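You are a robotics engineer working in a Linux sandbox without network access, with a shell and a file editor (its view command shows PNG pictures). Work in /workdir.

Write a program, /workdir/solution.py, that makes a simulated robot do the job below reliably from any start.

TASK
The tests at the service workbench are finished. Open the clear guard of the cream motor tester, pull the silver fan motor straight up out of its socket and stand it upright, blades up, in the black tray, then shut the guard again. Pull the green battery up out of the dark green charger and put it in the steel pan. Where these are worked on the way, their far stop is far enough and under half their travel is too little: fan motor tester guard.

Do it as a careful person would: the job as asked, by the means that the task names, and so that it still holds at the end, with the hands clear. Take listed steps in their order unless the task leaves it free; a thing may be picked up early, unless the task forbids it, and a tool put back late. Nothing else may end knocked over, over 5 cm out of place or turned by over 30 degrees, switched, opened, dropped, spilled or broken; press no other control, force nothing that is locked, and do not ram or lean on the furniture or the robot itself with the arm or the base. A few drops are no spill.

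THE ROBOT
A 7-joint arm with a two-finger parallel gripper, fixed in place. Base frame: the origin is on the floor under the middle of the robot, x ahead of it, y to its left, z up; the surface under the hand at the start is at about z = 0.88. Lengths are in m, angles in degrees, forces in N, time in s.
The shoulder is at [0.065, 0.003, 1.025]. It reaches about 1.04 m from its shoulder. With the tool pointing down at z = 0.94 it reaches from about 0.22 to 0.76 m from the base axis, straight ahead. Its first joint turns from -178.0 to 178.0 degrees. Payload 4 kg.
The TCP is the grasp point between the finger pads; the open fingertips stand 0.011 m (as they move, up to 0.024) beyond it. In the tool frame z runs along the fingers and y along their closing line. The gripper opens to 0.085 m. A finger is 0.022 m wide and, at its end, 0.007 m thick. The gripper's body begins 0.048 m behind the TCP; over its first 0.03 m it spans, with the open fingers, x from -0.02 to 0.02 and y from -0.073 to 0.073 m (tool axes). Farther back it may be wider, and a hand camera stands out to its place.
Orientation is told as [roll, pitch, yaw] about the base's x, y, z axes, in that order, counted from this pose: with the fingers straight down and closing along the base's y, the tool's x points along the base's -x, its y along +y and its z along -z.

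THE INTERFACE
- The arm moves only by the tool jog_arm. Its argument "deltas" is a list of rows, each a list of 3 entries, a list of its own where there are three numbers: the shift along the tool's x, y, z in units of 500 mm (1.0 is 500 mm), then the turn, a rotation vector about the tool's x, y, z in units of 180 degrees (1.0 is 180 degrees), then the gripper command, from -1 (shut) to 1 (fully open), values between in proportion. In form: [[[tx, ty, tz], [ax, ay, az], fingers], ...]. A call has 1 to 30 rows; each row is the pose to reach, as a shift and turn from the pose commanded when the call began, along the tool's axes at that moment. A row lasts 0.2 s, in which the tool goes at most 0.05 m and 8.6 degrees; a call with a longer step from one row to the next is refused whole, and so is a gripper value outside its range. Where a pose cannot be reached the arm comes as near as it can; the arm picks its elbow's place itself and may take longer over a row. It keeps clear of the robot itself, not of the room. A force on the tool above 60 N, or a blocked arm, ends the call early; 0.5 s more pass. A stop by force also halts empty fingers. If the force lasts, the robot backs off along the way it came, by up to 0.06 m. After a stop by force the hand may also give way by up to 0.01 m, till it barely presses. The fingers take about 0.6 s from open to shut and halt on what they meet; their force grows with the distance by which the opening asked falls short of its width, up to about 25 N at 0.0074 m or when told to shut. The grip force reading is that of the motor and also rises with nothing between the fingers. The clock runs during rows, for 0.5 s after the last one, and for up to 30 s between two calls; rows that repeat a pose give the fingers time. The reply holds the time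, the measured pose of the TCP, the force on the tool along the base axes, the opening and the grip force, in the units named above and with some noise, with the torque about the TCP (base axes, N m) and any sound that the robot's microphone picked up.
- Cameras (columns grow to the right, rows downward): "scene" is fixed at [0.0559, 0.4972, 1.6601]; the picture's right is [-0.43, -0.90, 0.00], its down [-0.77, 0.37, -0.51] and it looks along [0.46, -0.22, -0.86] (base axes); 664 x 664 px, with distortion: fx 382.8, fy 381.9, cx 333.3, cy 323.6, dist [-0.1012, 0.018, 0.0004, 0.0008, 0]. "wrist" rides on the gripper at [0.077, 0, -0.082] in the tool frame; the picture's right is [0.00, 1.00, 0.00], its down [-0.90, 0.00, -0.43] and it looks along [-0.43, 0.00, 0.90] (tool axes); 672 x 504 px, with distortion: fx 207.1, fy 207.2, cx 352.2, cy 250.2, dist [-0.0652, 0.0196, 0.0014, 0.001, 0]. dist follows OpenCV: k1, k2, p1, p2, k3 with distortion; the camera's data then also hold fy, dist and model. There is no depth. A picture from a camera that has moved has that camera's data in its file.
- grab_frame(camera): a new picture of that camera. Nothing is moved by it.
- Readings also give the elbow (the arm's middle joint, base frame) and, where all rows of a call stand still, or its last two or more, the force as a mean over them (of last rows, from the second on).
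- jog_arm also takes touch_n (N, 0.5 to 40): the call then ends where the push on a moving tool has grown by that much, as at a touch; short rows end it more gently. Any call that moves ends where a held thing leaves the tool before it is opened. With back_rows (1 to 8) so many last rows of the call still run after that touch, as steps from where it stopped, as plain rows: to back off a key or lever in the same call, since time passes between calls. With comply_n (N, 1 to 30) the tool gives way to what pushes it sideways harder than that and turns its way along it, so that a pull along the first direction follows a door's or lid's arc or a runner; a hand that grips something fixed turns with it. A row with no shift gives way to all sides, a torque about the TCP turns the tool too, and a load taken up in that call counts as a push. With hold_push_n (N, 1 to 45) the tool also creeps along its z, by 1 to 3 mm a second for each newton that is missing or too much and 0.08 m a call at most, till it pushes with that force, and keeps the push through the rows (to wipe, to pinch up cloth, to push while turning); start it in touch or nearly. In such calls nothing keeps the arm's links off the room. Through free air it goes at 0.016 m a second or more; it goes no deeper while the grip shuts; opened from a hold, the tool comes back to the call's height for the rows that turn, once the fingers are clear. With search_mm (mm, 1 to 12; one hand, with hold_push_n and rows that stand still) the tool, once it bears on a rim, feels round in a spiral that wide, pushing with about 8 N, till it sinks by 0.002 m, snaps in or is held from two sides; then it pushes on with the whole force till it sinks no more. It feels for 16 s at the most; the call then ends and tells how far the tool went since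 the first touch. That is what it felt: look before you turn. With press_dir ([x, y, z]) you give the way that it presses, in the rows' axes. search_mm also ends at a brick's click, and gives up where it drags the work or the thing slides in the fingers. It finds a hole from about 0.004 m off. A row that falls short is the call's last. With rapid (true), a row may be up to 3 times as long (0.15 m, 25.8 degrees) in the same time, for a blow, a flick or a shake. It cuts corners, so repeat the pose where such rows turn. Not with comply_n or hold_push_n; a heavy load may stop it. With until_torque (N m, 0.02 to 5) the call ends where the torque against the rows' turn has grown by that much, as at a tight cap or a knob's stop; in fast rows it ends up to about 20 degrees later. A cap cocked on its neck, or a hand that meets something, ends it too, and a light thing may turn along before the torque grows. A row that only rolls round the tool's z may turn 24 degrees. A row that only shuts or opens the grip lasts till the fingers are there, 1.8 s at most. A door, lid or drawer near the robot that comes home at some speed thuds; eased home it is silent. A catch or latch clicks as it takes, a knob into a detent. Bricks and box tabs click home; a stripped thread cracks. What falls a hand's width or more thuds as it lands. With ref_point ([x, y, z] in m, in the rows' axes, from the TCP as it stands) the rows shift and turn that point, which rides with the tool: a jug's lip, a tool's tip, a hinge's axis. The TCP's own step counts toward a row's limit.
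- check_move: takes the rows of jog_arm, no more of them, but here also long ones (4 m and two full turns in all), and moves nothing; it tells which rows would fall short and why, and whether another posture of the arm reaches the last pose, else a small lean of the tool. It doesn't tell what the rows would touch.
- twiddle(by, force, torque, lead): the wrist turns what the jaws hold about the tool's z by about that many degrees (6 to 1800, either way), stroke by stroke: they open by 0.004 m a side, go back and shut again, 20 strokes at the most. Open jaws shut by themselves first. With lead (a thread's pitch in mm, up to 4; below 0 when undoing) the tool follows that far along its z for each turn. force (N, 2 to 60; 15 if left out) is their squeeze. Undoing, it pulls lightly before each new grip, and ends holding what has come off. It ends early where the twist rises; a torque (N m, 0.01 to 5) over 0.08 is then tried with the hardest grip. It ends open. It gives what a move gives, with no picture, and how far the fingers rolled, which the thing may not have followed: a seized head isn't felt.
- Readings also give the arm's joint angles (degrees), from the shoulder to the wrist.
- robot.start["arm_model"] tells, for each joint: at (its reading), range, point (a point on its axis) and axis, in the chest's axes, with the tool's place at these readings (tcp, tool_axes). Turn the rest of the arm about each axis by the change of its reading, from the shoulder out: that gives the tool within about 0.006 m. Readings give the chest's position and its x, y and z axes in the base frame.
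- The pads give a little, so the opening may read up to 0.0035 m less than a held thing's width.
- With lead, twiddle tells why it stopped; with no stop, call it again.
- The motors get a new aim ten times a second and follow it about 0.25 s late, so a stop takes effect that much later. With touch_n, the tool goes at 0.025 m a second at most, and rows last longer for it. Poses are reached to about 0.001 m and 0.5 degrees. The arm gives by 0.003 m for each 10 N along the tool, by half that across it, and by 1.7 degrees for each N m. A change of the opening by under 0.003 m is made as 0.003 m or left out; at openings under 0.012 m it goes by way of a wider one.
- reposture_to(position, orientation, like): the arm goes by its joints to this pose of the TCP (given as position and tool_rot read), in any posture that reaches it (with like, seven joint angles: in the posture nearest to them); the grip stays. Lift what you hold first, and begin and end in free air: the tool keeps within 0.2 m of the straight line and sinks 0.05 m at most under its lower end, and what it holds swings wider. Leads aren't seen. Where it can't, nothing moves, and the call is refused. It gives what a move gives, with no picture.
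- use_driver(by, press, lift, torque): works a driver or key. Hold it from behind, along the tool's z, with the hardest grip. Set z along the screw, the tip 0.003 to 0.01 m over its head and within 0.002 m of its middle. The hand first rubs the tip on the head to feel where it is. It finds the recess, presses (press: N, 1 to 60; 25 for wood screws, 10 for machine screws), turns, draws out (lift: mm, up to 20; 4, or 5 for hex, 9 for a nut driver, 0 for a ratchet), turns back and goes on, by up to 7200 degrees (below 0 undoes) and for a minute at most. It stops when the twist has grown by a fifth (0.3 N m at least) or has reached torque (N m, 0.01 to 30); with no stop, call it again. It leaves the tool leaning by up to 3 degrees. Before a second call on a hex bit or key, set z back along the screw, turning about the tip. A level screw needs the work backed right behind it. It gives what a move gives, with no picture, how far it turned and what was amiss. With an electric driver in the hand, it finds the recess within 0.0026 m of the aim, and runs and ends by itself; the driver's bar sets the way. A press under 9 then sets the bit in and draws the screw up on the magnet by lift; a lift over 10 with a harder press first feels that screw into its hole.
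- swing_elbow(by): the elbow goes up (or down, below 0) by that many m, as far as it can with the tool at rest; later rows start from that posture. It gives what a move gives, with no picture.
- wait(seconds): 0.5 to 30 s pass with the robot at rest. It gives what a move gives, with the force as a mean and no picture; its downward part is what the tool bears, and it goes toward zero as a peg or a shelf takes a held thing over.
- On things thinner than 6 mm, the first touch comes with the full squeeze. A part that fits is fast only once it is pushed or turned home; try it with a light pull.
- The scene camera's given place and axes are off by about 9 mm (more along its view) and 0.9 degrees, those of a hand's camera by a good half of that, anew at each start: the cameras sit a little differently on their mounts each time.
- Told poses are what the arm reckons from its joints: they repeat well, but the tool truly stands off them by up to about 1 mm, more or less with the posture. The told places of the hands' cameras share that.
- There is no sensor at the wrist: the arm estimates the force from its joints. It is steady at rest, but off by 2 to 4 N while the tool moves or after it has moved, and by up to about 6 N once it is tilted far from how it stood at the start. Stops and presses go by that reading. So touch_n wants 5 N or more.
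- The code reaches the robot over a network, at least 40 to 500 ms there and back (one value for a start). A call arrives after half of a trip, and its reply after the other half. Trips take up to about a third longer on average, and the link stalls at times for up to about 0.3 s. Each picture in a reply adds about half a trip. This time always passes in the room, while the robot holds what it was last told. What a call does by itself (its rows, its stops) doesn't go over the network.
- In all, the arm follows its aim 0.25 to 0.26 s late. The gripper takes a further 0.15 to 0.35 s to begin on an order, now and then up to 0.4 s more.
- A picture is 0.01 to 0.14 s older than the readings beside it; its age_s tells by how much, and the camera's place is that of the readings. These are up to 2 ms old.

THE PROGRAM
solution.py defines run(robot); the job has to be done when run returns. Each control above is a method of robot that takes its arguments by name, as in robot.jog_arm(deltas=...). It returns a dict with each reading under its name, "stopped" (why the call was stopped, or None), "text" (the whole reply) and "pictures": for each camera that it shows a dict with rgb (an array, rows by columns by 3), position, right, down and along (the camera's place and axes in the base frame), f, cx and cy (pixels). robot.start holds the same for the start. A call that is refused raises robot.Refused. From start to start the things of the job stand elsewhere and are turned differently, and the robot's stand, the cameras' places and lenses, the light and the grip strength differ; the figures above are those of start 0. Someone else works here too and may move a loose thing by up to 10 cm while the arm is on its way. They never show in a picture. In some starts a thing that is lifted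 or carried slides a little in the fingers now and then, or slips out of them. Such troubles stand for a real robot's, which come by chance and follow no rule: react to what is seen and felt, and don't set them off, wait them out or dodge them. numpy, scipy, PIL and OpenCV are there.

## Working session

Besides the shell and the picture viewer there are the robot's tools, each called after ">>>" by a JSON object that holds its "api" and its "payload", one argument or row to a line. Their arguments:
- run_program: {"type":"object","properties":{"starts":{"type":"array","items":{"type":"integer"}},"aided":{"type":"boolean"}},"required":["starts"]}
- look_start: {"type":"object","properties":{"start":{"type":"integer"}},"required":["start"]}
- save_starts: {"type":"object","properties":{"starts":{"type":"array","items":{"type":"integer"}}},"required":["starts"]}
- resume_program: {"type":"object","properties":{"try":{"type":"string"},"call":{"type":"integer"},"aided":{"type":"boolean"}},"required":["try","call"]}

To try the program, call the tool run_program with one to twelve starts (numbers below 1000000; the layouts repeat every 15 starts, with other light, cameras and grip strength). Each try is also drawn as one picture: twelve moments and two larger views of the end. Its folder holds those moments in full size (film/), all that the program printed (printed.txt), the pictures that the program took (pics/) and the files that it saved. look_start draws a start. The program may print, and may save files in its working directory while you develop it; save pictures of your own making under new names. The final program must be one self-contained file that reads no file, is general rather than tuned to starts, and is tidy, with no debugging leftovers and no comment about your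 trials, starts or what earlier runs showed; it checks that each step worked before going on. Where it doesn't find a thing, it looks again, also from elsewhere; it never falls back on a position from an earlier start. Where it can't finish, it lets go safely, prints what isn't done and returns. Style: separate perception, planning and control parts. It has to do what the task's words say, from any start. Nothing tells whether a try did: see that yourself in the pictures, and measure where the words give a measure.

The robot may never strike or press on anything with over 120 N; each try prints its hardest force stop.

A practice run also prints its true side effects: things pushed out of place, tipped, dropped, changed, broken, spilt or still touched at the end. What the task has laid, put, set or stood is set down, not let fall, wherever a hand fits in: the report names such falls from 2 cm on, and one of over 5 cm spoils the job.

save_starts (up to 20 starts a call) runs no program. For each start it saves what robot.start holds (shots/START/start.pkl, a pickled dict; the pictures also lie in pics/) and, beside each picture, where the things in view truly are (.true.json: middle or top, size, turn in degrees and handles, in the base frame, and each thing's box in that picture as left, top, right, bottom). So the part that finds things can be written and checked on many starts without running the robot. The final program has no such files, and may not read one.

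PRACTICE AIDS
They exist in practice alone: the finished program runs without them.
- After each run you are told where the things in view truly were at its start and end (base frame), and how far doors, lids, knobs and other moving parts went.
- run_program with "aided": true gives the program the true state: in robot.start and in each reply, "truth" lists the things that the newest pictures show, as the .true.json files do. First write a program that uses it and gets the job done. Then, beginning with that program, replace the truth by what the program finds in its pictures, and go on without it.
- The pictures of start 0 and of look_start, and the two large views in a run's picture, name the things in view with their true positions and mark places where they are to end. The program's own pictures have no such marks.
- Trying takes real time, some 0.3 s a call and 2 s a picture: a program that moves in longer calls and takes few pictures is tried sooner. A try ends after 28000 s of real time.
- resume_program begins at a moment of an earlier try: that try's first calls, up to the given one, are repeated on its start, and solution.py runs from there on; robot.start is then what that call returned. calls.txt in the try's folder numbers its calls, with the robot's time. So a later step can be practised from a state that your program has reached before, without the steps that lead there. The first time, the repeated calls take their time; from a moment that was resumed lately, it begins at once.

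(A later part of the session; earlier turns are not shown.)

```bash
cd /workdir && cat src/p2_planning.py
```

```text
# ======================================================================================
# Planning
# ======================================================================================

MAST = np.array([-0.055, 0.165])
HAND_CAMERA = np.array([0.077, 0.0, -0.082])
PALM_CORNER = np.array([-0.02, 0.0, -0.048])
PAD_MIDDLE = 0.008
FULL_OPENING = 0.085
MOTOR_LEAN = 64.0
MOTOR_CARRY_Z = BENCH_Z + 0.090
BATTERY_CARRY_Z = BENCH_Z + 0.095

# Balls (x, y, z, radius) in the tool frame that cover the hand, its cameras and its fingers.
HAND_BALLS = np.array(
    [[0, 0, -z, 0.047] for z in (0.16, 0.21, 0.26)]
    + [[0, 0, -0.115, 0.042], [-0.040, 0, -0.122, 0.016], [0.088, 0, -0.092, 0.024]]
    + [[0.066, y, -0.150, 0.024] for y in (-0.03, 0.03)]
    + [[0, y, -0.075, 0.018] for y in (-0.056, 0, 0.056)])
FINGER_BALLS = np.array([[0, side * y, z, 0.016] for side in (-1, 0, 1)
                         for y, z in ((0.042, 0.008), (0.050, -0.020), (0.060, -0.045))])
TOOL_BALLS = np.vstack([HAND_BALLS, FINGER_BALLS])
LINK_RADIUS = 0.06


class Kinematics:
    """The arm's kinematics, for many postures at once."""

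    def __init__(self, start):
        model = start["arm_model"]
        chest = Frame(np.array(start["chest position"]), np.array(start["chest axes"]).T)
        self.rest = np.array(model["at"])
        self.low, self.high = np.array(model["range"]).T
        self.points = chest.at(model["point"])
        axes = np.array(model["axis"]) @ chest.R.T
        self.axes = axes / np.linalg.norm(axes, axis=1, keepdims=True)
        self.skew = np.cross(np.eye(3), self.axes[:, None])
        self.tcp = chest.at(model["tcp"])
        self.tool_axes = Rotation.from_matrix(chest.R @ np.array(model["tool_axes"]).T).as_matrix()

    def forward(self, q):
        """The tool's position and axes, and the joints' points and axes."""
        angle = np.radians(q - self.rest)[..., None, None]
        turns = np.eye(3) + np.sin(angle) * self.skew + (1 - np.cos(angle)) * (self.skew @ self.skew)
        R, t = np.broadcast_to(np.eye(3), (len(q), 3, 3)), np.zeros((len(q), 3))
        points, axes = np.empty((2, len(q), 7, 3))
        for i in range(7):
            points[:, i], axes[:, i] = R @ self.points[i] + t, R @ self.axes[i]
            R = R @ turns[:, i]
            t = points[:, i] - R @ self.points[i]
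        return R @ self.tcp + t, R @ self.tool_axes, points, axes

    def pose(self, q):
        p, R = self.forward(q[None])[:2]
        return Frame(p[0], R[0])

    def solve(self, q, p, R, rounds, mobility=1.0):
        """Move by least joint motion, as the arm does. Gives postures, misses and agility."""
        for _ in range(rounds):
            tcp, tool, points, axes = self.forward(q)
            turn = Rotation.from_matrix(R @ tool.transpose(0, 2, 1)).as_rotvec()
            error = np.concatenate([p - tcp, 0.3 * turn], axis=1)
            miss = np.linalg.norm(error, axis=1)
            error *= (0.12 / np.maximum(miss, 0.12))[:, None]
            JT = np.concatenate([np.cross(axes, tcp[:, None] - points), 0.3 * axes], axis=2) * mobility
            JJT = JT.transpose(0, 2, 1) @ JT
            q = q + np.degrees(JT @ np.linalg.solve(JJT + 2e-4 * np.eye(6), error[..., None]))[..., 0]
        return q, miss, np.sqrt(np.abs(np.linalg.eigvalsh(JJT)[:, 0]))

    def postures(self, poses, swivels=(-40.0, 0.0, 40.0)):
        """Elbow-up postures that reach the poses, with the index of the pose for each."""
        index = np.repeat(np.arange(len(poses)), len(swivels))
        p, R = np.array([f.p for f in poses])[index], np.array([f.R for f in poses])[index]
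        wrist = p - 0.3 * R[:, :, 2] - self.points[0]
        q = np.tile([0.0, 20.0, 0.0, 90.0, 0.0, 60.0, 0.0], (len(p), 1))
        q[:, 2] = np.tile(swivels, len(poses))
        q[:, 0] = np.degrees(np.arctan2(wrist[:, 1], wrist[:, 0])) + 0.8 * q[:, 2]
        q, miss, _ = self.solve(q, p, R, 30, mobility=np.array([1, 1, 0, 1, 1, 1, 1])[:, None])
        flipped = q * [1, 1, 1, 1, 1, -1, 1] + [0, 0, 0, 0, 180, 0, 180]
        q, index = wrap(np.vstack([q, flipped])), np.tile(index, 2)
        good = (np.tile(miss, 2) < 0.002) & (self.joint_room(q) > 0)
        return q[good], index[good]

    def joint_room(self, q):
        return np.minimum(q - self.low, self.high - q).min(axis=1)


@dataclass
class Box:
    frame: Frame
    half: np.ndarray

    @staticmethod
    def within(frame, low, high):
        low, high = np.array(low), np.array(high)
        return Box(Frame(frame.at((low + high) / 2), frame.R), (high - low) / 2)

    def distance(self, points):
        outside = np.abs(self.frame.local(points)) - self.half
        return np.linalg.norm(np.maximum(outside, 0), axis=-1) + np.minimum(outside.max(axis=-1), 0)


@dataclass
class Option:
    """One way to do a step: tool poses to pass, and how much less it is liked than the best."""
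    poses: list
    cost: float = 0.0
    detail: object = None


class Planner:
    """Chooses postures and ways that keep clear of joint limits, singularities and obstacles."""

    def __init__(self, start):
        self.kinematics = Kinematics(start)
        self.scene_camera = np.array(start["pictures"]["scene"]["position"])
        self.random = np.random.default_rng(0)

    def clearance(self, q, obstacles, balls):
        """The least gap between the arm with these tool balls and the obstacles or the robot."""
        tcp, tool, joints, _ = self.kinematics.forward(q)
        parts = np.array([0.35, 0.7, 1.0])[:, None]
        links = [joints[:, [a]] + parts * (joints[:, [b]] - joints[:, [a]]) for a, b in ((1, 3), (3, 5))]
        centres = np.concatenate(links + [tcp[:, None] + balls[:, :3] @ tool.transpose(0, 2, 1)], axis=1)
        radii = np.concatenate([np.full(6, LINK_RADIUS), balls[:, 3]])
        gap = np.minimum(centres[..., 2] - BENCH_Z, np.linalg.norm(centres[..., :2] - MAST, axis=-1) - 0.035)
        gap = np.minimum(gap, np.linalg.norm(centres - self.scene_camera, axis=-1) - 0.08)
        for obstacle in obstacles:
            gap = np.minimum(gap, obstacle.distance(centres))
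        hand = centres[:, 5:]
        column = hand - joints[:, [1]]
        column[..., 2] = np.maximum(column[..., 2], 0)
        upper_arm = hand[:, :, None] - links[0][:, None, :2]
        own = np.minimum(np.linalg.norm(column, axis=-1), np.linalg.norm(upper_arm, axis=-1).min(axis=2))
        gap[:, 5:] = np.minimum(gap[:, 5:], own - 0.07)
        return (gap - radii).min(axis=1)

    def choose(self, options, obstacles, now, balls=HAND_BALLS, stay=False):
        """The best option and the posture to begin it in; with stay, that is the present one."""
        if not options:
            raise Unfinished("there is no room for the fingers")
        if stay:
            q, index = np.tile(now, (len(options), 1)), np.arange(len(options))
        else:
            q, index = self.kinematics.postures([option.poses[0] for option in options])
        if not len(q):
            raise Unfinished("it is out of reach")
        p = np.array([[f.p for f in option.poses] for option in options])[index]
        R = np.array([[f.R for f in option.poses] for option in options])[index]
        first, safety = q, np.ones(len(q))
        for k in range(p.shape[1]):
            q, miss, agility = self.kinematics.solve(q, p[:, k], R[:, k], 5)
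            safety = np.minimum.reduce([
                safety, (0.004 - miss) / 0.002, (self.kinematics.joint_room(q) - 3) / 12,
                (agility - 0.015) / 0.045, self.clearance(q, obstacles, balls) / 0.025])
        cost = np.array([option.cost for option in options])[index]
        cost += np.abs(first - now).max(axis=1) / 1500 + np.abs(first[:, 2]) / 800
        best = np.argmax(np.where(safety > 0, np.sqrt(np.abs(safety)) - cost, -np.inf))
        if safety[best] <= 0:
            raise Unfinished("there is no clear way for the arm")
        return options[index[best]], first[best]

    def route(self, now, goal, obstacles):
        """Postures to pass on a clear way through joint space from now to goal."""
        def clear(starts, ends, room):
            """Which straight ways keep their distance; close to their start, room is enough."""
            parts = np.linspace(0, 1, 16)[:, None]
            ways = starts[..., None, :] + parts * (ends - starts)[:, None]
            gap = self.clearance(ways.reshape(-1, 7), obstacles, TOOL_BALLS).reshape(len(ends), -1)
            return (gap >= np.minimum(room + 0.15 * parts.T, 0.05)).all(axis=1)

        def length(a, b):
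            return np.linalg.norm(a - b, axis=-1)

        rooms = self.clearance(np.array([now, goal]), obstacles, TOOL_BALLS) - 0.005
        spread = np.linspace(0, 1, 200)[:, None] * [50, 45, 40, 45, 50, 60, 60]
        for share in (0.0, 0.0, 0.5, 0.5, 0.5, 0.5):
            middles = now + (0.5 + self.random.uniform(-share, share, (len(spread), 1))) * (goal - now)
            vias = middles + spread * self.random.normal(size=spread.shape)
            vias = np.clip(vias, self.kinematics.low + 5, self.kinematics.high - 5)
            leaving, arriving = clear(now, vias, rooms[0]), clear(goal, vias, rooms[1])
            if (leaving & arriving).any():
                best = np.argmin(np.where(leaving & arriving, length(now, vias) + length(vias, goal), np.inf))
                return [vias[best], goal] if best or share else [goal]
            if share and leaving.any() and arriving.any():
                firsts, seconds = self.random.choice(vias[leaving], 300), self.random.choice(vias[arriving], 300)
                total = length(now, firsts) + length(firsts, seconds) + length(seconds, goal)
                total[~clear(firsts, seconds, 0.05)] = np.inf
                if np.isfinite(total.min()):
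                    return [firsts[total.argmin()], seconds[total.argmin()], goal]
        raise Unfinished("there is no clear way for the arm")

    def hops(self, now, goal):
        """Split a straight way in joint space until the tool runs nearly straight in each part."""
        tcp = self.kinematics.forward(np.linspace(now, goal, 9))[0]
        off = tcp - np.linspace(tcp[0], tcp[-1], 9)
        if np.linalg.norm(off, axis=1).max() < 0.08 and tcp[:, 2].min() > tcp[[0, -1], 2].min() - 0.02:
            return [goal]
        middle = (now + goal) / 2
        return self.hops(now, middle) + self.hops(middle, goal)


# ---- What is in the way

def walls(frame, size):
    for axis, side in itertools.product((0, 1), (-1, 1)):
        low, high = size * [-0.5, -0.5, 0], size * [0.5, 0.5, 1]
        low[axis], high[axis] = side * size[axis] / 2 + np.array([-0.002, 0.002])
        yield Box.within(frame, low, high)


def controls(things):
    """The keys and switches, which nothing may touch or fall on."""
    extents = {"tester": ([-0.19, -0.115, 0], [-0.15, -0.02, DECK_Z + 0.012]),
               "charger": ([-0.066, -0.165, 0], [-0.026, -0.138, BAY_Z + 0.012])}
    return [Box.within(things[name], *extent) for name, extent in extents.items() if name in things]


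def obstacles_of(things, guard_angle):
    """Boxes round the things that are known. The room well behind the tester counts as a wall."""
    boxes = controls(things)
    if "tester" in things:
        boxes += [Box.within(things["tester"], [-0.208, -0.128, 0], [0.128, 0.128, DECK_Z]),
                  Box.within(things["tester"], [0.29, -2, 0], [1, 2, 2])]
    if "tester" in things and guard_angle is not None:
        guard = swung(things["tester"], guard_angle)
        boxes += [Box.within(guard, [-0.105, -0.105, DECK_Z], [0.105, 0.105, 0.156]),
                  Box.within(guard, [-0.142, -0.056, 0.106], [-0.105, 0.056, 0.118])]
    if "charger" in things:
        boxes.append(Box.within(things["charger"], [-0.108, -0.167, 0], [0.058, 0.046, BAY_Z]))
    for name, size in (("tray", TRAY_SIZE), ("pan", PAN_SIZE)):
        if name in things:
            boxes += walls(things[name], size)
    return boxes


# Between steps the arm stays above whatever else stands on the bench.
CLUTTER = Box.within(BASE, [-2, -2, 0], [2, 2, BENCH_Z + 0.12])


# ---- Looking, and working the guard

def look_options(point, distance, headings=range(0, 360, 30), best_lean=0):
    """Poses from which the hand camera sees the point above the fingers."""
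    options = []
    for heading, lean in itertools.product(headings, (-10, 5, 20, 35)):
        R = leaning(heading, lean)
        pose = Frame(point - R @ (HAND_CAMERA + distance * Z), R)
        options.append(Option([pose], abs(lean - best_lean) / 200, heading))
    return options


def handle_pose(tester, angle, style):
    """The tool's pose for holding the handle bar; the bar rolls between the pads on the arc."""
    lean_shut, lean_open, skew, roll = style
    lean = lean_shut + (lean_open - lean_shut) * angle / GUARD_OPEN
    R = tester.R @ rot(Y, -lean) @ rot(X, skew) @ FINGERS_DOWN @ rot(Z, roll)
    return Frame(swung(tester, angle).at(HANDLE), R).backed(0.003)


def guard_options(tester, start, end):
    """Ways to take the handle at one angle of the guard and swing it to another."""
    options = []
    for style in itertools.product((35, 50, 60), (45, 55), (-25, -12, 0, 12, 25), (-90, 90)):
        arc = [handle_pose(tester, angle, style) for angle in np.linspace(start, end, 9)]
        cost = abs(style[0] - 50) / 300 + abs(style[1] - 45) / 200 + abs(style[2]) / 500
        options.append(Option([arc[0].backed(0.13)] + arc + [arc[-1].backed(0.13)], cost, style))
    return options


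# ---- Taking and placing

@dataclass
class Grasp:
    """A way to take a thing. Its frame lies under the thing's middle, with x away from the hand."""
    frame: Frame
    size: np.ndarray
    approach: list  # tool poses in that frame, from clear above down to the grip
    opening: float
    carry_z: float
    cost: float
    turn: float = 0.0  # about the vertical, once it is lifted

    @property
    def grip(self):
        return self.approach[-1]

    def way_in(self):
        return [self.frame @ pose for pose in self.approach]

    def way_up(self):
        """The thing's frames as it goes straight up, is turned and is then held level."""
        middle = self.frame.at(self.size[2] / 2 * Z)
        level = Frame(middle, self.frame.R).levelled().spun(self.turn)
        level = level.at_height(max(self.carry_z, self.frame.p[2] + 0.03))
        room = 0.025 * min(1, self.frame.tilt / 25)
        lifted = self.frame.shifted((level.p[2] + self.size[2] / 2 + room - middle[2]) * Z)
        way = [Frame(lifted.p, rot(Z, part * self.turn) @ lifted.R) for part in (0, 0.5, 1)]
        return way + [way[-1].towards(level, 0.5), level]

    def finger_gap(self, obstacles):
        """How near the open fingers come to anything on the way in."""
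        points = [[x, side * (self.opening / 2 + part * max(0.007, 0.003 - 0.4 * z)), z]
                  for x in (-0.011, 0.011) for side in (-1, 1) for part in (0.2, 0.6, 1)
                  for z in np.linspace(-0.03, 0.011, 24)]
        way = self.way_in()
        points = np.array([a.towards(b, part).at(points) for a, b in zip(way, way[1:]) for part in (0.3, 0.6, 1)])
        return min([points[..., 2].min() - BENCH_Z] + [box.distance(points).min() for box in obstacles])


def way_past(start, end, boxes):
    """Points along a short level way from start to end that avoids passing over the boxes."""
    parts = np.linspace(0, 1, 13)[1:, None]
    bulges = [np.cross(Z, end - start) * share for share in np.linspace(-0.5, 0.5, 21)]
    ways = np.array([start + parts * (end - start) + np.sin(np.pi * parts) * bulge for bulge in bulges])
    over = sum(box.distance(ways * [1, 1, 0] + BENCH_Z * Z) < 0.045 for box in boxes)
    return ways[np.argmin(over.sum(axis=1) + 3 * np.abs(np.linspace(-1, 1, 21)))]


def deliveries(held, grip, places, things):
    """Ways to carry a thing from the frame held to one of the places and to leave it there."""
    for place, leaving, cost in places:
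        way = way_past(held.p, place.at_height(held.p[2]).p, controls(things))
        for timing in (0.5, 1, 2):
            turns = wrap(place.yaw - held.yaw) * (np.arange(1, len(way) + 1) / len(way)) ** timing
            carry = [Frame(point, rot(Z, turn) @ held.R) @ grip for point, turn in zip(way, turns)]
            yield Option(carry + leaving, cost + 0.02 * (timing != 1), (carry, place))


def transfers(grasps, places, things, obstacles, failed):
    """Ways to take a thing and deliver it. Grasps like the failed ones are liked less."""
    options = []
    for grasp in grasps:
        gap = grasp.finger_gap(obstacles)
        if gap < -0.001:
            continue
        way_in, way_up = grasp.way_in(), grasp.way_up()
        lead = way_in + [frame @ grasp.grip for frame in way_up]
        cost = grasp.cost + 30 * max(0.008 - gap, 0)
        cost += 0.3 * sum(np.linalg.norm(pose.turn_to(way_in[-1])) < 30 for pose in failed)
        options += [Option(lead + option.poses, cost + option.cost, grasp)
                    for option in deliveries(way_up[-1], grasp.grip, places(way_up[-1], grasp, things), things)]
    return options


# The fingers pass under the blades and the palm stops short of them; the higher ways clear the tray's rim.
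MOTOR_APPROACH = [facing_motor(*step) for step in
                  ((0.125, 0.18, 55), (0.105, 0.07, 60), (0.068, 0.037, MOTOR_LEAN), (0.0255, 0.032, MOTOR_LEAN))]
HIGH_APPROACH = [facing_motor(*step) for step in
                 ((0.125, 0.18, 55), (0.105, 0.082, 58), (0.068, 0.062, 59), (0.0255, 0.038, 60))]
MOTOR_RETREAT = [facing_motor(*step) for step in ((0.070, 0.0565, 60), (0.105, 0.080, 58), (0.100, 0.17, 35))]


def motor_grasps(motor):
    turns = (0, -90, 90, 180) if motor.tilt > 30 else (0,)
    for side, turn, approach in itertools.product((0, 90, 180, 270), turns, (MOTOR_APPROACH, HIGH_APPROACH)):
        cost = abs(turn) / 1000 + 0.5 * (approach is HIGH_APPROACH)
        yield Grasp(motor.spun(side), MOTOR_SIZE, approach, FULL_OPENING, MOTOR_CARRY_Z, cost, turn)


def swing_of(grip):
    """How far the motor has swung forward between the pads."""
    return 180 - grip.tilt - MOTOR_LEAN


def motor_landing(place, grip):
    """Tool poses that set the motor on its far edge and roll it back by as much as it has swung.

    It stays tipped just enough to keep the hand off the tray's rim.
    """
    def pose(tip, roll):
        edge, tipped = MOTOR_SIZE[0] / 2 * X, rot(Y, tip + roll)
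        hand = Frame(grip.at(PAD_MIDDLE * Z), rot(Y, rolls[0] - roll) @ grip.R).backed(PAD_MIDDLE)
        return Frame(edge - tipped @ edge, tipped) @ hand

    rolls = np.arange(max(swing_of(grip), 0), -2, -4)
    rim = TRAY_SIZE[2] - FLOOR_Z + 0.011
    tip = next((tip for tip in np.arange(0, 15, 0.5) if pose(tip, 0).at(PALM_CORNER)[2] > rim), 15)
    return [place @ pose(tip, roll) for roll in rolls]


def motor_leaving(place, grip):
    return motor_landing(place, grip)[-1:] + [place @ pose for pose in MOTOR_RETREAT]


def deck_places(held, grasp, things):
    """A free spot on the tester, between its socket and its display, where the motor can be gripped anew."""
    for side in range(-120, 121, 30):
        place = things["tester"] @ Frame.upright(-0.098, 0.035, DECK_Z, side)
        yield place, motor_leaving(place, grasp.grip), abs(wrap(place.yaw - held.yaw)) / 1000


def tray_places(held, grasp, things):
    """Places in the tray, best with the hand coming over one of its long walls."""
    for side, turn in itertools.product((0, 90, 180, 270), (-16, -8, 0, 8, 16)):
        lengthwise = side % 180 == 0
        place = things["tray"] @ Frame.upright(0, 0, FLOOR_Z, side)
        place = place @ Frame.upright(0.02 if lengthwise else 0.004, 0, 0, turn)
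        if abs(wrap(place.yaw - held.yaw)) < 140:
            cost = lengthwise + abs(turn) / 100 + abs(wrap(place.yaw - held.yaw)) / 1000
            yield place, motor_leaving(place, grasp.grip), cost


def battery_grasps(battery):
    """Grasps over any face that is turned upwards, best across a narrow side."""
    for turn, lean in itertools.product(Rotation.create_group("O").as_matrix(), (-25, -12, 0, 12, 25)):
        size = np.abs(turn.T) @ BATTERY_SIZE
        frame = (battery @ Frame(np.zeros(3), turn)).backed(size[2] / 2)
        if frame.tilt < 55:
            grip = Frame((size[2] - 0.014) * Z, leaning(0, lean))
            approach = [grip.backed(distance) for distance in (0.16, 0.08, 0.04, 0.0)]
            cost = abs(lean) / 200 + frame.tilt / 200 + 0.5 * (size[1] > 0.06)
            yield Grasp(frame, size, approach, min(size[1] + 0.022, FULL_OPENING), BATTERY_CARRY_Z, cost)


def pan_places(held, grasp, things):
    for turn in (-90, -45, 0, 45, 90):
        place = Frame(things["pan"].at(FLOOR_Z * Z), rot(Z, turn) @ held.R)
        yield place, [place @ grasp.grip, (place @ grasp.grip).shifted(0.15 * Z)], abs(turn) / 500


def rests_in(point, container, size, height):
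    """Whether a thing's middle is inside the container, no higher than height above its floor."""
    local = container.local(point)
    return bool((np.abs(local[:2]) < size[:2] / 2 - 0.02).all() and local[2] < FLOOR_Z + height)


def lies_free(middle, things):
    """Whether a loose thing can have its middle there, outside the bench, the tester and the charger."""
    solids = obstacles_of({name: things[name] for name in ("tester", "charger")}, None)
    return middle[2] > BENCH_Z + 0.018 and all(solid.distance(middle) > 0.012 for solid in solids)
```

```bash
cd /workdir && cat src/p3_control.py src/p4_job.py
```

```text
# ======================================================================================
# Control
# ======================================================================================

READING_ZERO = np.diag([-1.0, 1.0, -1.0])


class Arm:
    """Sends tool poses to the robot and keeps track of what is commanded."""

    def __init__(self, robot):
        self.robot = robot
        self.width = FULL_OPENING
        self._take(robot.start)

    def _take(self, reply, commanded=None):
        self.reply = reply
        turn = Rotation.from_euler("xyz", reply["tool_rot"], degrees=True).as_matrix()
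        self.pose = Frame(np.array(reply["position"]), turn @ READING_ZERO)
        self.commanded = commanded or self.pose
        self.joints = np.array(reply["joint angles"])
        self.opening = reply["opening"]

    def _call(self, control, **arguments):
        try:
            return control(**arguments)
        except self.robot.Refused as refusal:
            raise Unfinished(f"the robot refused a move: {refusal}") from refusal

    def _send(self, poses, bound=False, **manner):
        """Run one row for each pose. True if the last one was reached without a stop."""
        base, fingers = self.commanded, 2 * self.width / FULL_OPENING - 1
        rows = [[(base.local(f.p) / 0.5).tolist(), (base.turn_to(f) / 180).tolist(), fingers] for f in poses]
        reply = self._call(self.robot.jog_arm, deltas=rows, **manner)
        done = not reply["stopped"] and "out of reach" not in reply["text"]
        self._take(reply, poses[-1] if done and bound else None)
        return done

    def follow(self, poses, step=0.03, bound=False, **manner):
        """Pass through the poses, easing in and out. bound: the hand holds a fixed thing."""
        way = [self.commanded] + list(poses)
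        legs = [max(np.linalg.norm(b.p - a.p) / step, np.linalg.norm(a.turn_to(b)) / 7, 1e-6)
                for a, b in zip(way, way[1:])]
        marks = np.concatenate([[0], np.cumsum(legs)])
        speeds = np.ones(int(np.ceil(marks[-1])) + 1)
        speeds[[0, -1]] = 0.5
        places = np.interp(np.cumsum(speeds) / speeds.sum() * marks[-1], marks, np.arange(len(way)))
        leg = np.minimum(places.astype(int), len(legs) - 1)
        rows = [way[k].towards(way[k + 1], place - k) for k, place in zip(leg, places)]
        calls = np.array_split(np.arange(len(rows)), int(np.ceil(len(rows) / 30)))
        return all(self._send([rows[i] for i in call], bound, **manner) for call in calls)

    def feel(self, pose, force=7.0):
        """Creep to the pose. True if something was touched on the way."""
        return not self.follow([pose], step=0.004, touch_n=force)

    def set_fingers(self, width, bound=False):
        self.width = width
        self._send([self.commanded], bound)

    def holds(self, width):
        return self.width == 0 and abs(self.opening - width) < 0.007

    def lower(self, landing):
        """Lower a held thing until it bears on something; an early touch counts once it is felt twice."""
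        while True:
            before = self.pose
            touched = self.feel(landing.shifted(-0.012 * Z), 6.0)
            if not touched or self.pose.distance(before) < 0.005 or self.pose.p[2] < landing.p[2] + 0.005:
                return

    def reposture(self, pose, joints):
        angles = Rotation.from_matrix(pose.R @ READING_ZERO).as_euler("xyz", degrees=True)
        self._take(self._call(self.robot.reposture_to, position=pose.p.tolist(), orientation=angles.tolist(),
                              like=joints.tolist()))
        return not self.reply["stopped"]

    def rest(self):
        self._take(self.robot.wait(seconds=0.5), self.commanded)


# ======================================================================================
# The job
# ======================================================================================

ATTEMPTS = 9
HANDLE_OPENING = 0.032
MOST_SWING = 15.0  # a motor that has swung farther in the fingers does not fit into the tray

# The point of each thing that the hand camera is aimed at, and from how far.
SIGHTS = {"tester": ([-0.13, 0, DECK_Z], 0.34), "charger": ([0, 0, BAY_Z], 0.29),
          "tray": ([0, 0, 0.03], 0.30), "pan": ([0, 0, 0.03], 0.33)}


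def require(condition, trouble):
    if not condition:
        raise Unfinished(trouble)


class Job:
    def __init__(self, robot):
        self.arm, self.eyes, self.planner = Arm(robot), Eyes(robot), Planner(robot.start)
        self.overview = View(robot.start["pictures"]["scene"], self.eyes.scene_camera)
        self.things = {}
        self.guard = 0.0
        self.engaged = False   # the hand is down among the things
        self.load = None       # the grasp in which a thing is held
        self.grip = None       # the tool's pose in the frame of that thing, as last measured
        self.last_held = None  # where the thing in work was last known to be
        self.has_fallen = False
        self.failed_grasps = []

    # ---- Getting about

    def obstacles(self):
        return obstacles_of(self.things, self.guard)

    def go(self, options, obstacles=None, balls=HAND_BALLS):
        """Choose one of the options and bring the empty hand to its first pose."""
        option, posture = self.planner.choose(options, obstacles or self.obstacles(), self.arm.joints, balls)
        for via in self.planner.route(self.arm.joints, posture, self.obstacles() + [CLUTTER]):
            for hop in self.planner.hops(self.arm.joints, via):
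                require(self.arm.reposture(self.planner.kinematics.pose(hop), hop), "the arm was stopped")
        return option

    def let_go(self):
        """Put down whatever is held, right where the hand is, and draw the hand clear."""
        arm = self.arm
        if self.load:
            arm.lower(arm.pose.at_height(BENCH_Z + self.load.grip.p[2]))
        if self.engaged:
            if arm.width == 0 and arm.opening > 0.004:
                arm.set_fingers(min(arm.opening + 0.02, FULL_OPENING))
            arm.feel(arm.pose.backed(0.05), 10.0)
            arm.follow([arm.pose.backed(0.04), arm.pose.backed(0.05).shifted(0.07 * Z)])
            arm.set_fingers(FULL_OPENING)
        self.load, self.engaged = None, False

    def attempt(self, action, *arguments):
        """Run an action. If it goes wrong, let go and give False."""
        self.has_fallen = False
        try:
            action(*arguments)
            return True
        except Unfinished as trouble:
            print(f"Looking again, because {trouble}.")
            self.let_go()
            return False

    # ---- Looking

    def view(self, lowest_row=FINGERTIP_ROW):
        self.arm.rest()
        return self.eyes.hand_view(lowest_row)

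    def looks(self, point, distance, count=1, headings=range(0, 360, 30), best_lean=0):
        """Views of the point from up to count different sides, as far as the arm gets there."""
        views = []
        while len(views) < count:
            try:
                heading = self.go(look_options(point, distance, headings, best_lean), balls=TOOL_BALLS).detail
            except Unfinished:
                break
            views.append(self.view())
            headings = [other for other in headings if abs(wrap(other - heading)) > 80]
        return views

    def survey(self):
        """Ever more views of the room: first from the scene camera, then from all round the robot."""
        yield self.overview
        yield self.eyes.scene_view()
        for bearing in (0, -50, 50, -100, 100, -150, 150):
            for view in self.looks(rot(Z, bearing) @ (0.45 * X) + BENCH_Z * Z, 0.45):
                yield view
                yield self.eyes.scene_view()

    def guesses(self, name):
        if name in self.things:
            yield self.things[name]
        for view in self.survey():
            yield self.eyes.find_level(name, [view], 0.1 * X, 0.8, leniency=0.15)

    def locate(self, name, hidden=()):
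        """Measure a thing on the bench from close by, with the hidden solids left out of the picture."""
        aim, distance = SIGHTS[name]
        for guess in filter(None, self.guesses(name)):
            for _ in range(2):
                views = [view.without(hidden) for view in self.looks(guess.at(aim), distance)]
                pose = views and self.eyes.find_level(name, views, guess.p, 0.15, leniency=0.25 * bool(hidden))
                if not pose:
                    break
                self.things[name] = pose
                if pose.distance(guess) < 0.05:
                    return views
                guess = pose
        raise Unfinished(f"the {name} was not found")

    def seek(self, name, near):
        """Find a loose thing in whatever way it lies. Gives its pose and close views of it."""
        def sighting(views, point, radius):
            pose = len(views) > 1 and self.eyes.find_loose(name, views, point, radius)
            return pose and lies_free(pose.at(MODELS[name].middle), self.things) and pose

        near = near * [1, 1, 0] + (BENCH_Z + 0.05) * Z
        sweeps = [(near, 0.30, 0.15), (near, 0.40, 0.30)]
        sweeps += [(near + rot(Z, bearing) @ (0.2 * X), 0.33, 0.2) for bearing in range(0, 360, 90)]
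        for point, distance, radius in sweeps:
            views = self.looks(point, distance, 3, best_lean=10)
            pose = sighting(views, point, radius)
            if pose:
                point = pose.at(MODELS[name].middle)
                views += self.looks(point, 0.24, 3, best_lean=35)
                pose = sighting(views, point, 0.02)
            if pose:
                return pose, views
        raise Unfinished(f"the {name} was not found")

    def confirm(self, name, pose, views):
        seen, middle = self.eyes.find_near(name, views, pose, 0.01), MODELS[name].middle
        require(seen and np.linalg.norm(seen.at(middle) - pose.at(middle)) < 0.012,
                f"the {name} is not where it was thought to be")

    def take_stock(self):
        """Find the things, and use the tester to correct the hand camera."""
        self.locate("tester")
        for _ in range(3):
            tester = self.things["tester"]
            views = [view for distance, sides in ((0.34, (-30, 0, 30)), (0.28, (-120, -90, 90, 120)))
                     for view in self.looks(tester.at(SIGHTS["tester"][0]), distance, 1, tester.yaw + np.array(sides))]
            tester = len(views) == 2 and self.eyes.calibrate_hand(views, tester)
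            if tester:
                break
        require(tester, "the tester could not be measured")
        self.things["tester"] = tester
        for name in ("charger", "pan", "tray"):
            self.locate(name)

    # ---- The guard

    def measure_guard(self):
        tester = self.things["tester"]
        angle = self.eyes.guard_angle([self.view()], tester)
        for guess, distance in ((GUARD_OPEN, 0.25), (0.0, 0.45), (GUARD_OPEN / 2, 0.32)):
            if angle is None:
                views = self.looks(swung(tester, guess).at(HANDLE), distance, best_lean=35)
                angle = self.eyes.guard_angle(views, tester) if views else None
        require(angle is not None, "the guard's handle was not found")
        self.guard = 0.0 if angle < 3 else GUARD_OPEN if angle > GUARD_OPEN - 3 else angle

    def swing_guard(self, goal):
        arm, tester = self.arm, self.things["tester"]
        style = self.go(guard_options(tester, self.guard, goal), obstacles_of(self.things, None)).detail
        self.measure_guard()
        arc = [handle_pose(tester, angle, style) for angle in np.linspace(self.guard, goal, 20)]
        arm.set_fingers(HANDLE_OPENING)
        self.engaged = True
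        require(arm.follow([arc[0].backed(0.03)]) and not arm.feel(arc[0]), "the hand did not get to the handle")
        arm.set_fingers(0, bound=True)
        require(arm.holds(HANDLE_THICKNESS), "the fingers missed the handle")
        require(arm.follow(arc[1:-1], step=0.02, bound=True), "the guard stuck")
        beyond = handle_pose(tester, goal + (1 if goal else -2), style)
        arm.follow([beyond], step=0.003, bound=True, touch_n=15)
        arm.set_fingers(HANDLE_OPENING)
        require(arm.follow([arc[-1].backed(0.13)]), "the hand did not get off the handle")
        arm.set_fingers(FULL_OPENING)
        self.engaged = False

    def set_guard(self, goal):
        for _ in range(ATTEMPTS):
            self.attempt(self.swing_guard, goal)
            self.measure_guard()
            if self.guard == goal:
                return
        raise Unfinished("the guard did not get there")

    # ---- Taking and placing

    def take(self, grasp):
        """From the second pose of the way in: grip the thing and lift it straight up."""
        arm, way = self.arm, grasp.way_in()
        self.failed_grasps.append(way[-1])
        arm.set_fingers(grasp.opening)
        require(arm.follow(way[1:-1]), "the hand was stopped on its way in")
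        arm.feel(way[-1])
        require(arm.pose.distance(way[-1]) < 0.008, "the fingers met something on their way in")
        arm.set_fingers(0, bound=True)
        require(arm.holds(grasp.size[1]), "the fingers did not close on it squarely")
        self.failed_grasps.pop()
        self.load, self.grip = grasp, grasp.grip
        self.move_load([frame @ grasp.grip for frame in grasp.way_up()], step=0.006, bound=True)

    def check_load(self):
        self.last_held = self.arm.pose.p
        if self.arm.opening < self.load.size[1] - 0.012:
            self.load, self.has_fallen = None, self.arm.pose.p[2] - self.grip.p[2] > BENCH_Z + 0.025
            raise Unfinished("it slipped out of the fingers")

    def move_load(self, poses, **manner):
        arrived = self.arm.follow(poses, **manner)
        self.check_load()
        require(arrived, "the arm was stopped while it carried it")

    def carry(self, places):
        """Carry the load over the best of the places, and give that place."""
        held = (self.arm.commanded @ self.load.grip.inverse()).levelled()
        options = list(deliveries(held, self.load.grip, places(held, self.load, self.things), self.things))
        way, place = self.planner.choose(options, self.obstacles(), self.arm.joints, stay=True)[0].detail
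        self.move_load(way, step=0.02)
        return place

    def set_down(self, landing, leeway):
        """Lower the load to the landing's first pose, pass the others and open the fingers.

        If it bears more than leeway too high, lift it again and give False.
        """
        arm, above = self.arm, self.arm.commanded
        self.move_load([landing[0].shifted(0.045 * Z)], step=0.01)
        arm.lower(landing[0])
        self.check_load()
        excess = arm.pose.p[2] - landing[0].p[2]
        if excess > leeway:
            height = max(above.p[2], arm.pose.p[2] + self.load.carry_z - BENCH_Z - 0.03)
            self.move_load([arm.pose.at_height(height), above.at_height(height)], step=0.01)
            return False
        if landing[1:]:
            arm.follow([pose.shifted(excess * Z) for pose in landing[1:]], step=0.003, touch_n=20)
        arm.set_fingers(self.load.opening)
        self.load = None
        return True

    # ---- The motor

    def take_motor(self, motor):
        options = transfers(motor_grasps(motor), tray_places, self.things, self.obstacles(), self.failed_grasps)
        grasp = self.go(options).detail
        views = [self.view()]
        self.engaged = True
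        require(self.arm.follow(grasp.way_in()[1:2]), "the hand was stopped on its way in")
        self.confirm("motor", motor, views + [self.view()])
        self.take(grasp)

    def measure_swing(self):
        """See how the motor hangs in the fingers, and raise the hand by as much as it has sagged."""
        arm = self.arm
        seen = self.eyes.motor_grip(self.view(PALM_ROW), arm.pose)
        if seen and (seen.distance(self.grip) > 0.009 or swing_of(seen) > swing_of(self.grip) + 6):
            self.grip = seen
        self.check_load()
        sag = MOTOR_CARRY_Z - motor_solid(arm.pose @ self.grip.inverse())[:, 2].min()
        if sag > 0.008:
            self.move_load([arm.commanded.shifted(sag * Z)], step=0.01)
        return swing_of(self.grip)

    def stand_motor(self, places, most_swing, leeway):
        """Stand the held motor at one of the places and give that; None if it is still in the fingers."""
        if self.measure_swing() > most_swing:
            return None
        place = self.carry(places)
        swing = self.measure_swing()
        place = place.shifted(-0.0005 * np.clip(swing, 0, MOST_SWING) * place.R[:, 0])
        return place if swing <= most_swing and self.set_down(motor_landing(place, self.grip), leeway) else None

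    def leave_motor(self, place):
        """Draw the hand out from under the blades. Gives views of the motor."""
        retreat, views = [place @ pose for pose in MOTOR_RETREAT], []
        self.arm.feel(retreat[0], 8.0)
        for pose in retreat[1:]:
            require(self.arm.follow([pose]), "the hand was stopped on its way out")
            views.append(self.view())
        self.engaged = False
        return views

    def transfer_motor(self, motor):
        self.take_motor(motor)
        place = self.stand_motor(tray_places, MOST_SWING, 0.015) or self.stand_motor(tray_places, MOST_SWING, 0.015)
        if not place:
            self.leave_motor(self.stand_motor(deck_places, 180, 0.015) or self.stand_motor(deck_places, 180, np.inf))
            raise Unfinished("the motor had to be put down for a new grip")
        views = self.leave_motor(place)
        motor = self.eyes.find_near("motor", views, place, 0.03)
        require(motor and self.motor_stands(motor, views), "the motor is not seen standing in the tray")

    def motor_stands(self, motor, views):
        views = [view.without([motor.at(circle(0.045, FAN_Z))]) for view in views]
        tray = self.eyes.find_level("tray", views, self.things["tray"].p, 0.11, leniency=0.27)
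        return bool(tray) and motor.tilt < 7 and rests_in(motor.at(FAN_Z * Z), tray, TRAY_SIZE, FAN_Z + 0.01)

    def move_motor(self):
        motor, hidden = self.things["tester"].shifted(DECK_Z * Z), []
        self.failed_grasps, self.last_held = [], motor.p
        for _ in range(ATTEMPTS):
            self.locate("tray", hidden)
            if self.attempt(self.transfer_motor, motor):
                return
            motor, views = self.seek("motor", self.last_held)
            if not self.has_fallen and self.motor_stands(motor, views):
                return
            hidden, self.last_held = [motor.at(circle(0.045, FAN_Z)), motor_solid(motor)], motor.p
        raise Unfinished("the motor does not stand in the tray")

    # ---- The battery

    def carry_to_pan(self, relation):
        """Carry the battery over the pan, following that if it has been moved. Gives the place."""
        for _ in range(3):
            place, old = self.carry(pan_places), self.things["pan"]
            view = self.view().without([battery_solid(self.arm.pose @ self.grip.inverse() @ relation)])
            pan = self.eyes.find_level("pan", [view], old.p, 0.13)
            if not pan or (pan.distance(old) < 0.012 and abs(wrap(pan.yaw - old.yaw, 180)) < 10):
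                return place
            self.things["pan"] = pan
        raise Unfinished("the pan does not stay in its place")

    def transfer_battery(self, battery):
        arm = self.arm
        options = transfers(battery_grasps(battery), pan_places, self.things, self.obstacles(), self.failed_grasps)
        grasp = self.go(options).detail
        self.confirm("battery", battery, [self.view()])
        self.engaged = True
        self.take(grasp)
        relation = grasp.frame.inverse() @ battery
        for _ in range(2):
            place = self.carry_to_pan(relation)
            if self.set_down([place @ grasp.grip], 0.038):
                break
        require(not self.load, "the battery does not go down into the pan")
        way_out = [arm.pose.backed(0.04), (place @ grasp.grip).shifted(0.15 * Z)]
        require(arm.follow(way_out), "the hand was stopped on its way out")
        arm.set_fingers(FULL_OPENING)
        self.engaged = False
        views = self.looks(place.at(relation.p), 0.27, 2, best_lean=20)
        battery = views and self.eyes.find_loose("battery", views, place.p, 0.06)
        require(battery and self.battery_lies(battery, views), "the battery is not seen in the pan")

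    def battery_lies(self, battery, views):
        views = [view.without([battery_solid(battery)]) for view in views]
        pan = self.eyes.find_level("pan", views, self.things["pan"].p, 0.11, leniency=0.1)
        return bool(pan) and rests_in(battery.p, pan, PAN_SIZE, 0.045)

    def move_battery(self):
        views = self.locate("charger")
        middle = self.things["charger"].at([-0.02, -0.05, 0])
        battery = self.eyes.find_level("battery", views, middle, 0.1, BENCH_Z + BAY_Z + BATTERY_SIZE[2] / 2)
        battery, hidden = battery or self.seek("battery", middle)[0], []
        self.failed_grasps, self.last_held = [], battery.p
        for _ in range(ATTEMPTS):
            self.locate("pan", hidden)
            if self.attempt(self.transfer_battery, battery):
                return
            battery, views = self.seek("battery", self.last_held)
            if not self.has_fallen and self.battery_lies(battery, views):
                return
            hidden, self.last_held = [battery_solid(battery)], battery.p
        raise Unfinished("the battery does not lie in the pan")


def run(robot):
    job = Job(robot)
    steps = [("find the things", job.take_stock),
             ("open the guard", lambda: job.set_guard(GUARD_OPEN)),
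             ("stand the motor in the tray", job.move_motor),
             ("shut the guard", lambda: job.set_guard(0.0)),
             ("put the battery in the pan", job.move_battery)]
    for index, (_, step) in enumerate(steps):
        try:
            step()
        except Unfinished as trouble:
            print(f"Stopped, because {trouble}. Not done: {'; '.join(name for name, _ in steps[index:])}.")
            job.let_go()
            return
    print("The job is done.")
```

```bash
cd /workdir && sed -n 240,260p src/p1_perception.py; cat dev/log.py dev/mk.sh dev/ed.py dev/ns.py dev/lg.sh dev/stub.py dev/x6.py
```

```text
        maps = [1 / (1 + (((tone - np.float32(usual)) / np.float32(spread)) ** 2).sum(axis=2) ** 2 / 2)
                for usual, spread in COLOURS.values()]
        return (2 * np.dstack(maps) - 1) * self.seen

    def _edge_maps(self):
        """The gradient of each channel, and edge directions as doubled angles at several blurs."""
        soft = cv2.GaussianBlur(np.sqrt(self.rgb + 8), (0, 0), 0.8)
        gx, gy = (cv2.Sobel(soft, -1, dx, 1 - dx, scale=1 / 8) * self.seen for dx in (1, 0))
        doubled = np.dstack([(gy * gy - gx * gx).sum(axis=2), -2 * (gx * gy).sum(axis=2)])
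        doubled /= np.linalg.norm(doubled, axis=2, keepdims=True) + 0.06
        return np.stack([gx, gy], axis=3), [cv2.GaussianBlur(doubled, (0, 0), blur) * blur ** 0.6 * self.seen
                                            for blur in BLURS]

    def without(self, solids):
        """The same view with convex solids, each given by its corners, left out of it."""
        view = copy.copy(self)
        view.seen = self.seen.copy()
        for corners in solids:
            hull = cv2.convexHull(np.int32(np.clip(self.project(corners), -4000, 4000) + 0.5))
            cv2.fillConvexPoly(view.seen, hull, 0)
            cv2.polylines(view.seen, [hull], True, 0, 4)


# ---- development logging ----
np.set_printoptions(precision=3,suppress=True,linewidth=200)
_ST={}
def _log(*a):
    with open('log.txt','a') as f: print('t%.0f'%_ST['job'].arm.reply['time'] if 'job' in _ST and hasattr(_ST['job'],'arm') else '',*a,file=f)
def _fmt(x):
    if isinstance(x,Frame): return '(%s y%.1f t%.1f)'%(x.p,x.yaw,x.tilt)
    if isinstance(x,(str,float,int,bool,np.ndarray)) or x is None: return str(x)[:40]
    if isinstance(x,(list,tuple)): return '[%d]'%len(x)
    return type(x).__name__
def _wrap(cls,name,extra=lambda s:'',args=True):
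    f=getattr(cls,name)
    def g(s,*a,**k):
        if cls is Job: _ST['job']=s
        try: r=f(s,*a,**k)
        except Unfinished as e: _log(name,'RAISED',e); raise
        _log(name,*map(_fmt,a if args else ()),'->',_fmt(r),extra(s)); return r
    setattr(cls,name,g)
_quality=quality
def quality(m,v,p):
    _ST['q'],_ST['raw']=_quality(m,v,p),p
    return _ST['q']
for _n in('find_level','find_loose','find_near'): _wrap(Eyes,_n,lambda s:'q%.2f'%_ST['q']+(' raw'+_fmt(_ST['raw']))*bool(_ST['q']<.57)+' pic%d'%_ST.get('pic',0))
_wrap(Eyes,'guard_angle',lambda s:'q%.2f'%_ST['q'],False)
_wrap(Eyes,'motor_grip',lambda s:'q%.2f'%_ST['q'],False); _wrap(Eyes,'calibrate_hand',lambda s:s.hand_camera.offset)
for _n in('__init__','carry_to_pan','measure_swing','set_down','let_go','take','carry','seek','motor_stands','battery_lies'): _wrap(Job,_n,lambda s:'op %.4f tcp %s'%(s.arm.opening,s.arm.pose.p))
_wrap(Arm,'lower',lambda s:s.pose.p)
_wrap(Planner,'route',args=False)
_c=Planner.choose
def _choose(s,*a,**k):
    try: o,q=_c(s,*a,**k)
    except Unfinished as e: _log('choose RAISED',e,len(a[0])); raise
    if len(o.poses)>12: _log('choose cost %.2f n%d'%(o.cost,len(a[0])))
    return o,q
Planner.choose=_choose
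_t=Arm._take
def _take(s,r,c=None):
    _t(s,r,c)
    x=[l for l in r.get('text','').split('\n') if 'sound' in l or 'hear' in l or 'out of reach' in l]
    if r.get('stopped') or x: _log('  stop:',str(r.get('stopped'))[:70],x,s.pose.p,'op',s.opening,r['force'])
Arm._take=_take
for _n in('hand_view','scene_view'):
    def _mk(f):
        def g(s,*a): _ST['pic']=_ST.get('pic',0)+1; return f(s,*a)
        return g
    setattr(Eyes,_n,_mk(getattr(Eyes,_n)))
cd /workdir; cat src/p0_common.py src/p1_perception.py src/p2_planning.py src/p3_control.py src/p4_job.py dev/log.py "$@" > solution.py; python -c "import solution"
P0='/workdir/src/p0_common.py';P1='/workdir/src/p1_perception.py';P2='/workdir/src/p2_planning.py';P3='/workdir/src/p3_control.py';P4='/workdir/src/p4_job.py';L='/workdir/dev/log.py'
def sub(path, old, new):
    s=open(path).read()
    assert s.count(old)==1,(path,old,s.count(old))
    open(path,'w').write(s.replace(old,new))
def between(path, a, b, new):
    s=open(path).read()
    i=s.index(a); j=s.index(b,i)
    open(path,'w').write(s[:i]+new+s[j:])
import sys,glob,pickle,re,json,os,time;sys.path.insert(0,'/workdir/dev')
from layouts import *
for _f in('p0_common','p1_perception','p2_planning','p3_control','p4_job'): exec(open(f'/workdir/src/{_f}.py').read())
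def on_outline(e,eyes): return prominence(e,eyes)>0.1
for _f,_a in(('data','def shots'),('u','RUNS='),('w','def pics')):
    _s=open(f'/workdir/dev/{_f}.py').read();exec(_s[_s.index(_a):].split("if __name__")[0])
np.set_printoptions(precision=3,suppress=True,linewidth=200)
_q=quality;ST={}
def quality(m,v,p):
    ST.update(q=_q(m,v,p),m=m,p=p,v=v);return ST['q']
def last(size=.1,n=260,k=0):
    MODELS['_']=ST['m'];return crop(ST['v'][k],[('_',ST['p'])],ST['p'].at(ST['m'].middle),size,n)
def tool_of(run,n):
    d=pic(pics(run)[n]);c=Frame(np.array(d['position']),Rotation.from_matrix(np.array([d['right'],d['down'],d['along']]).T).as_matrix())
    return c@CAM.inverse()
_d=next(shots('015_start6/*motor_up'));CAM=Frame(_d['p'],_d['R']).inverse()@View(_d['pic'],Camera(0,0)).told
def lean(g): return 180-g.tilt
cd /workdir; cut -c1-150 $(ls -d runs/* | tail -1)/log.txt | grep -v "route\|__init__\|choose cost\|motor_grip\|was ask"

import re,pickle,os
def dev_job(robot,run,guard=95.0):
    s=int(run.split('start')[1]);d=pickle.load(open(f'/workdir/shots/{s%15}/start.pkl','rb'))
    st=dict(robot.start);st['pictures']=robot.grab_frame(camera='scene')['pictures']
    if 'arm_model' not in st: st['arm_model']=d['arm_model']
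    class R:
        start=st
        def __getattr__(s,n): return getattr(robot,n)
    job=Job(R());t=open(f'/workdir/runs/{run}/log.txt').read()
    fr=lambda m:Frame.upright(*np.array(m[0].split(),float),float(m[1]))
    job.things['tester']=fr(re.findall(r'calibrate_hand.*-> \(\[([-0-9. e]+)\] y([-0-9.]+)',t)[-1])
    job.eyes.hand_camera.offset=np.array(re.findall(r'calibrate_hand.*\[([-0-9. e]+)\]\n',t)[-1].split(),float)
    for n in('charger','pan','tray'):
        job.things[n]=fr(re.findall(r'find_level %s.* 0.15 -> \(\[([-0-9. e]+)\] y([-0-9.]+)'%n,t)[0])
    job.guard=guard
    return job
def holding_motor(job):
    job.arm.width=0;job.engaged=True
    job.load=next(motor_grasps(job.things['tester'].shifted(DECK_Z*Z)));job.grip=job.load.grip
def say(job,tag):
    r=job.arm.reply;print(tag,job.arm.pose.p,'op',r['opening'],'F',r['force'],r['stopped'])

def battery_drops(job,parts):
    carry=job.carry_to_pan;parts=list(parts)
    def bad(rel):
        if not parts: return carry(rel)
        part,tilt=parts.pop(0);arm=job.arm
        goal=job.things['pan'].p if isinstance(part,float) else part
        p=arm.pose.p+(part if isinstance(part,float) else 1)*(goal-arm.pose.p)*[1,1,0]
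        arm.follow([Frame(p,arm.pose.R@rot(Y,tilt))]);arm.set_fingers(.07);arm.set_fingers(0);job.check_load()
    job.carry_to_pan=bad
    try: job.move_battery();print('battery done')
    except Unfinished as e: print('FAILED',e);job.let_go()
def run(robot):
    battery_drops(dev_job(robot,'023_start19',0.0),[(.3,15),(.62,10),(1.0,20),(1.15,0)])
```

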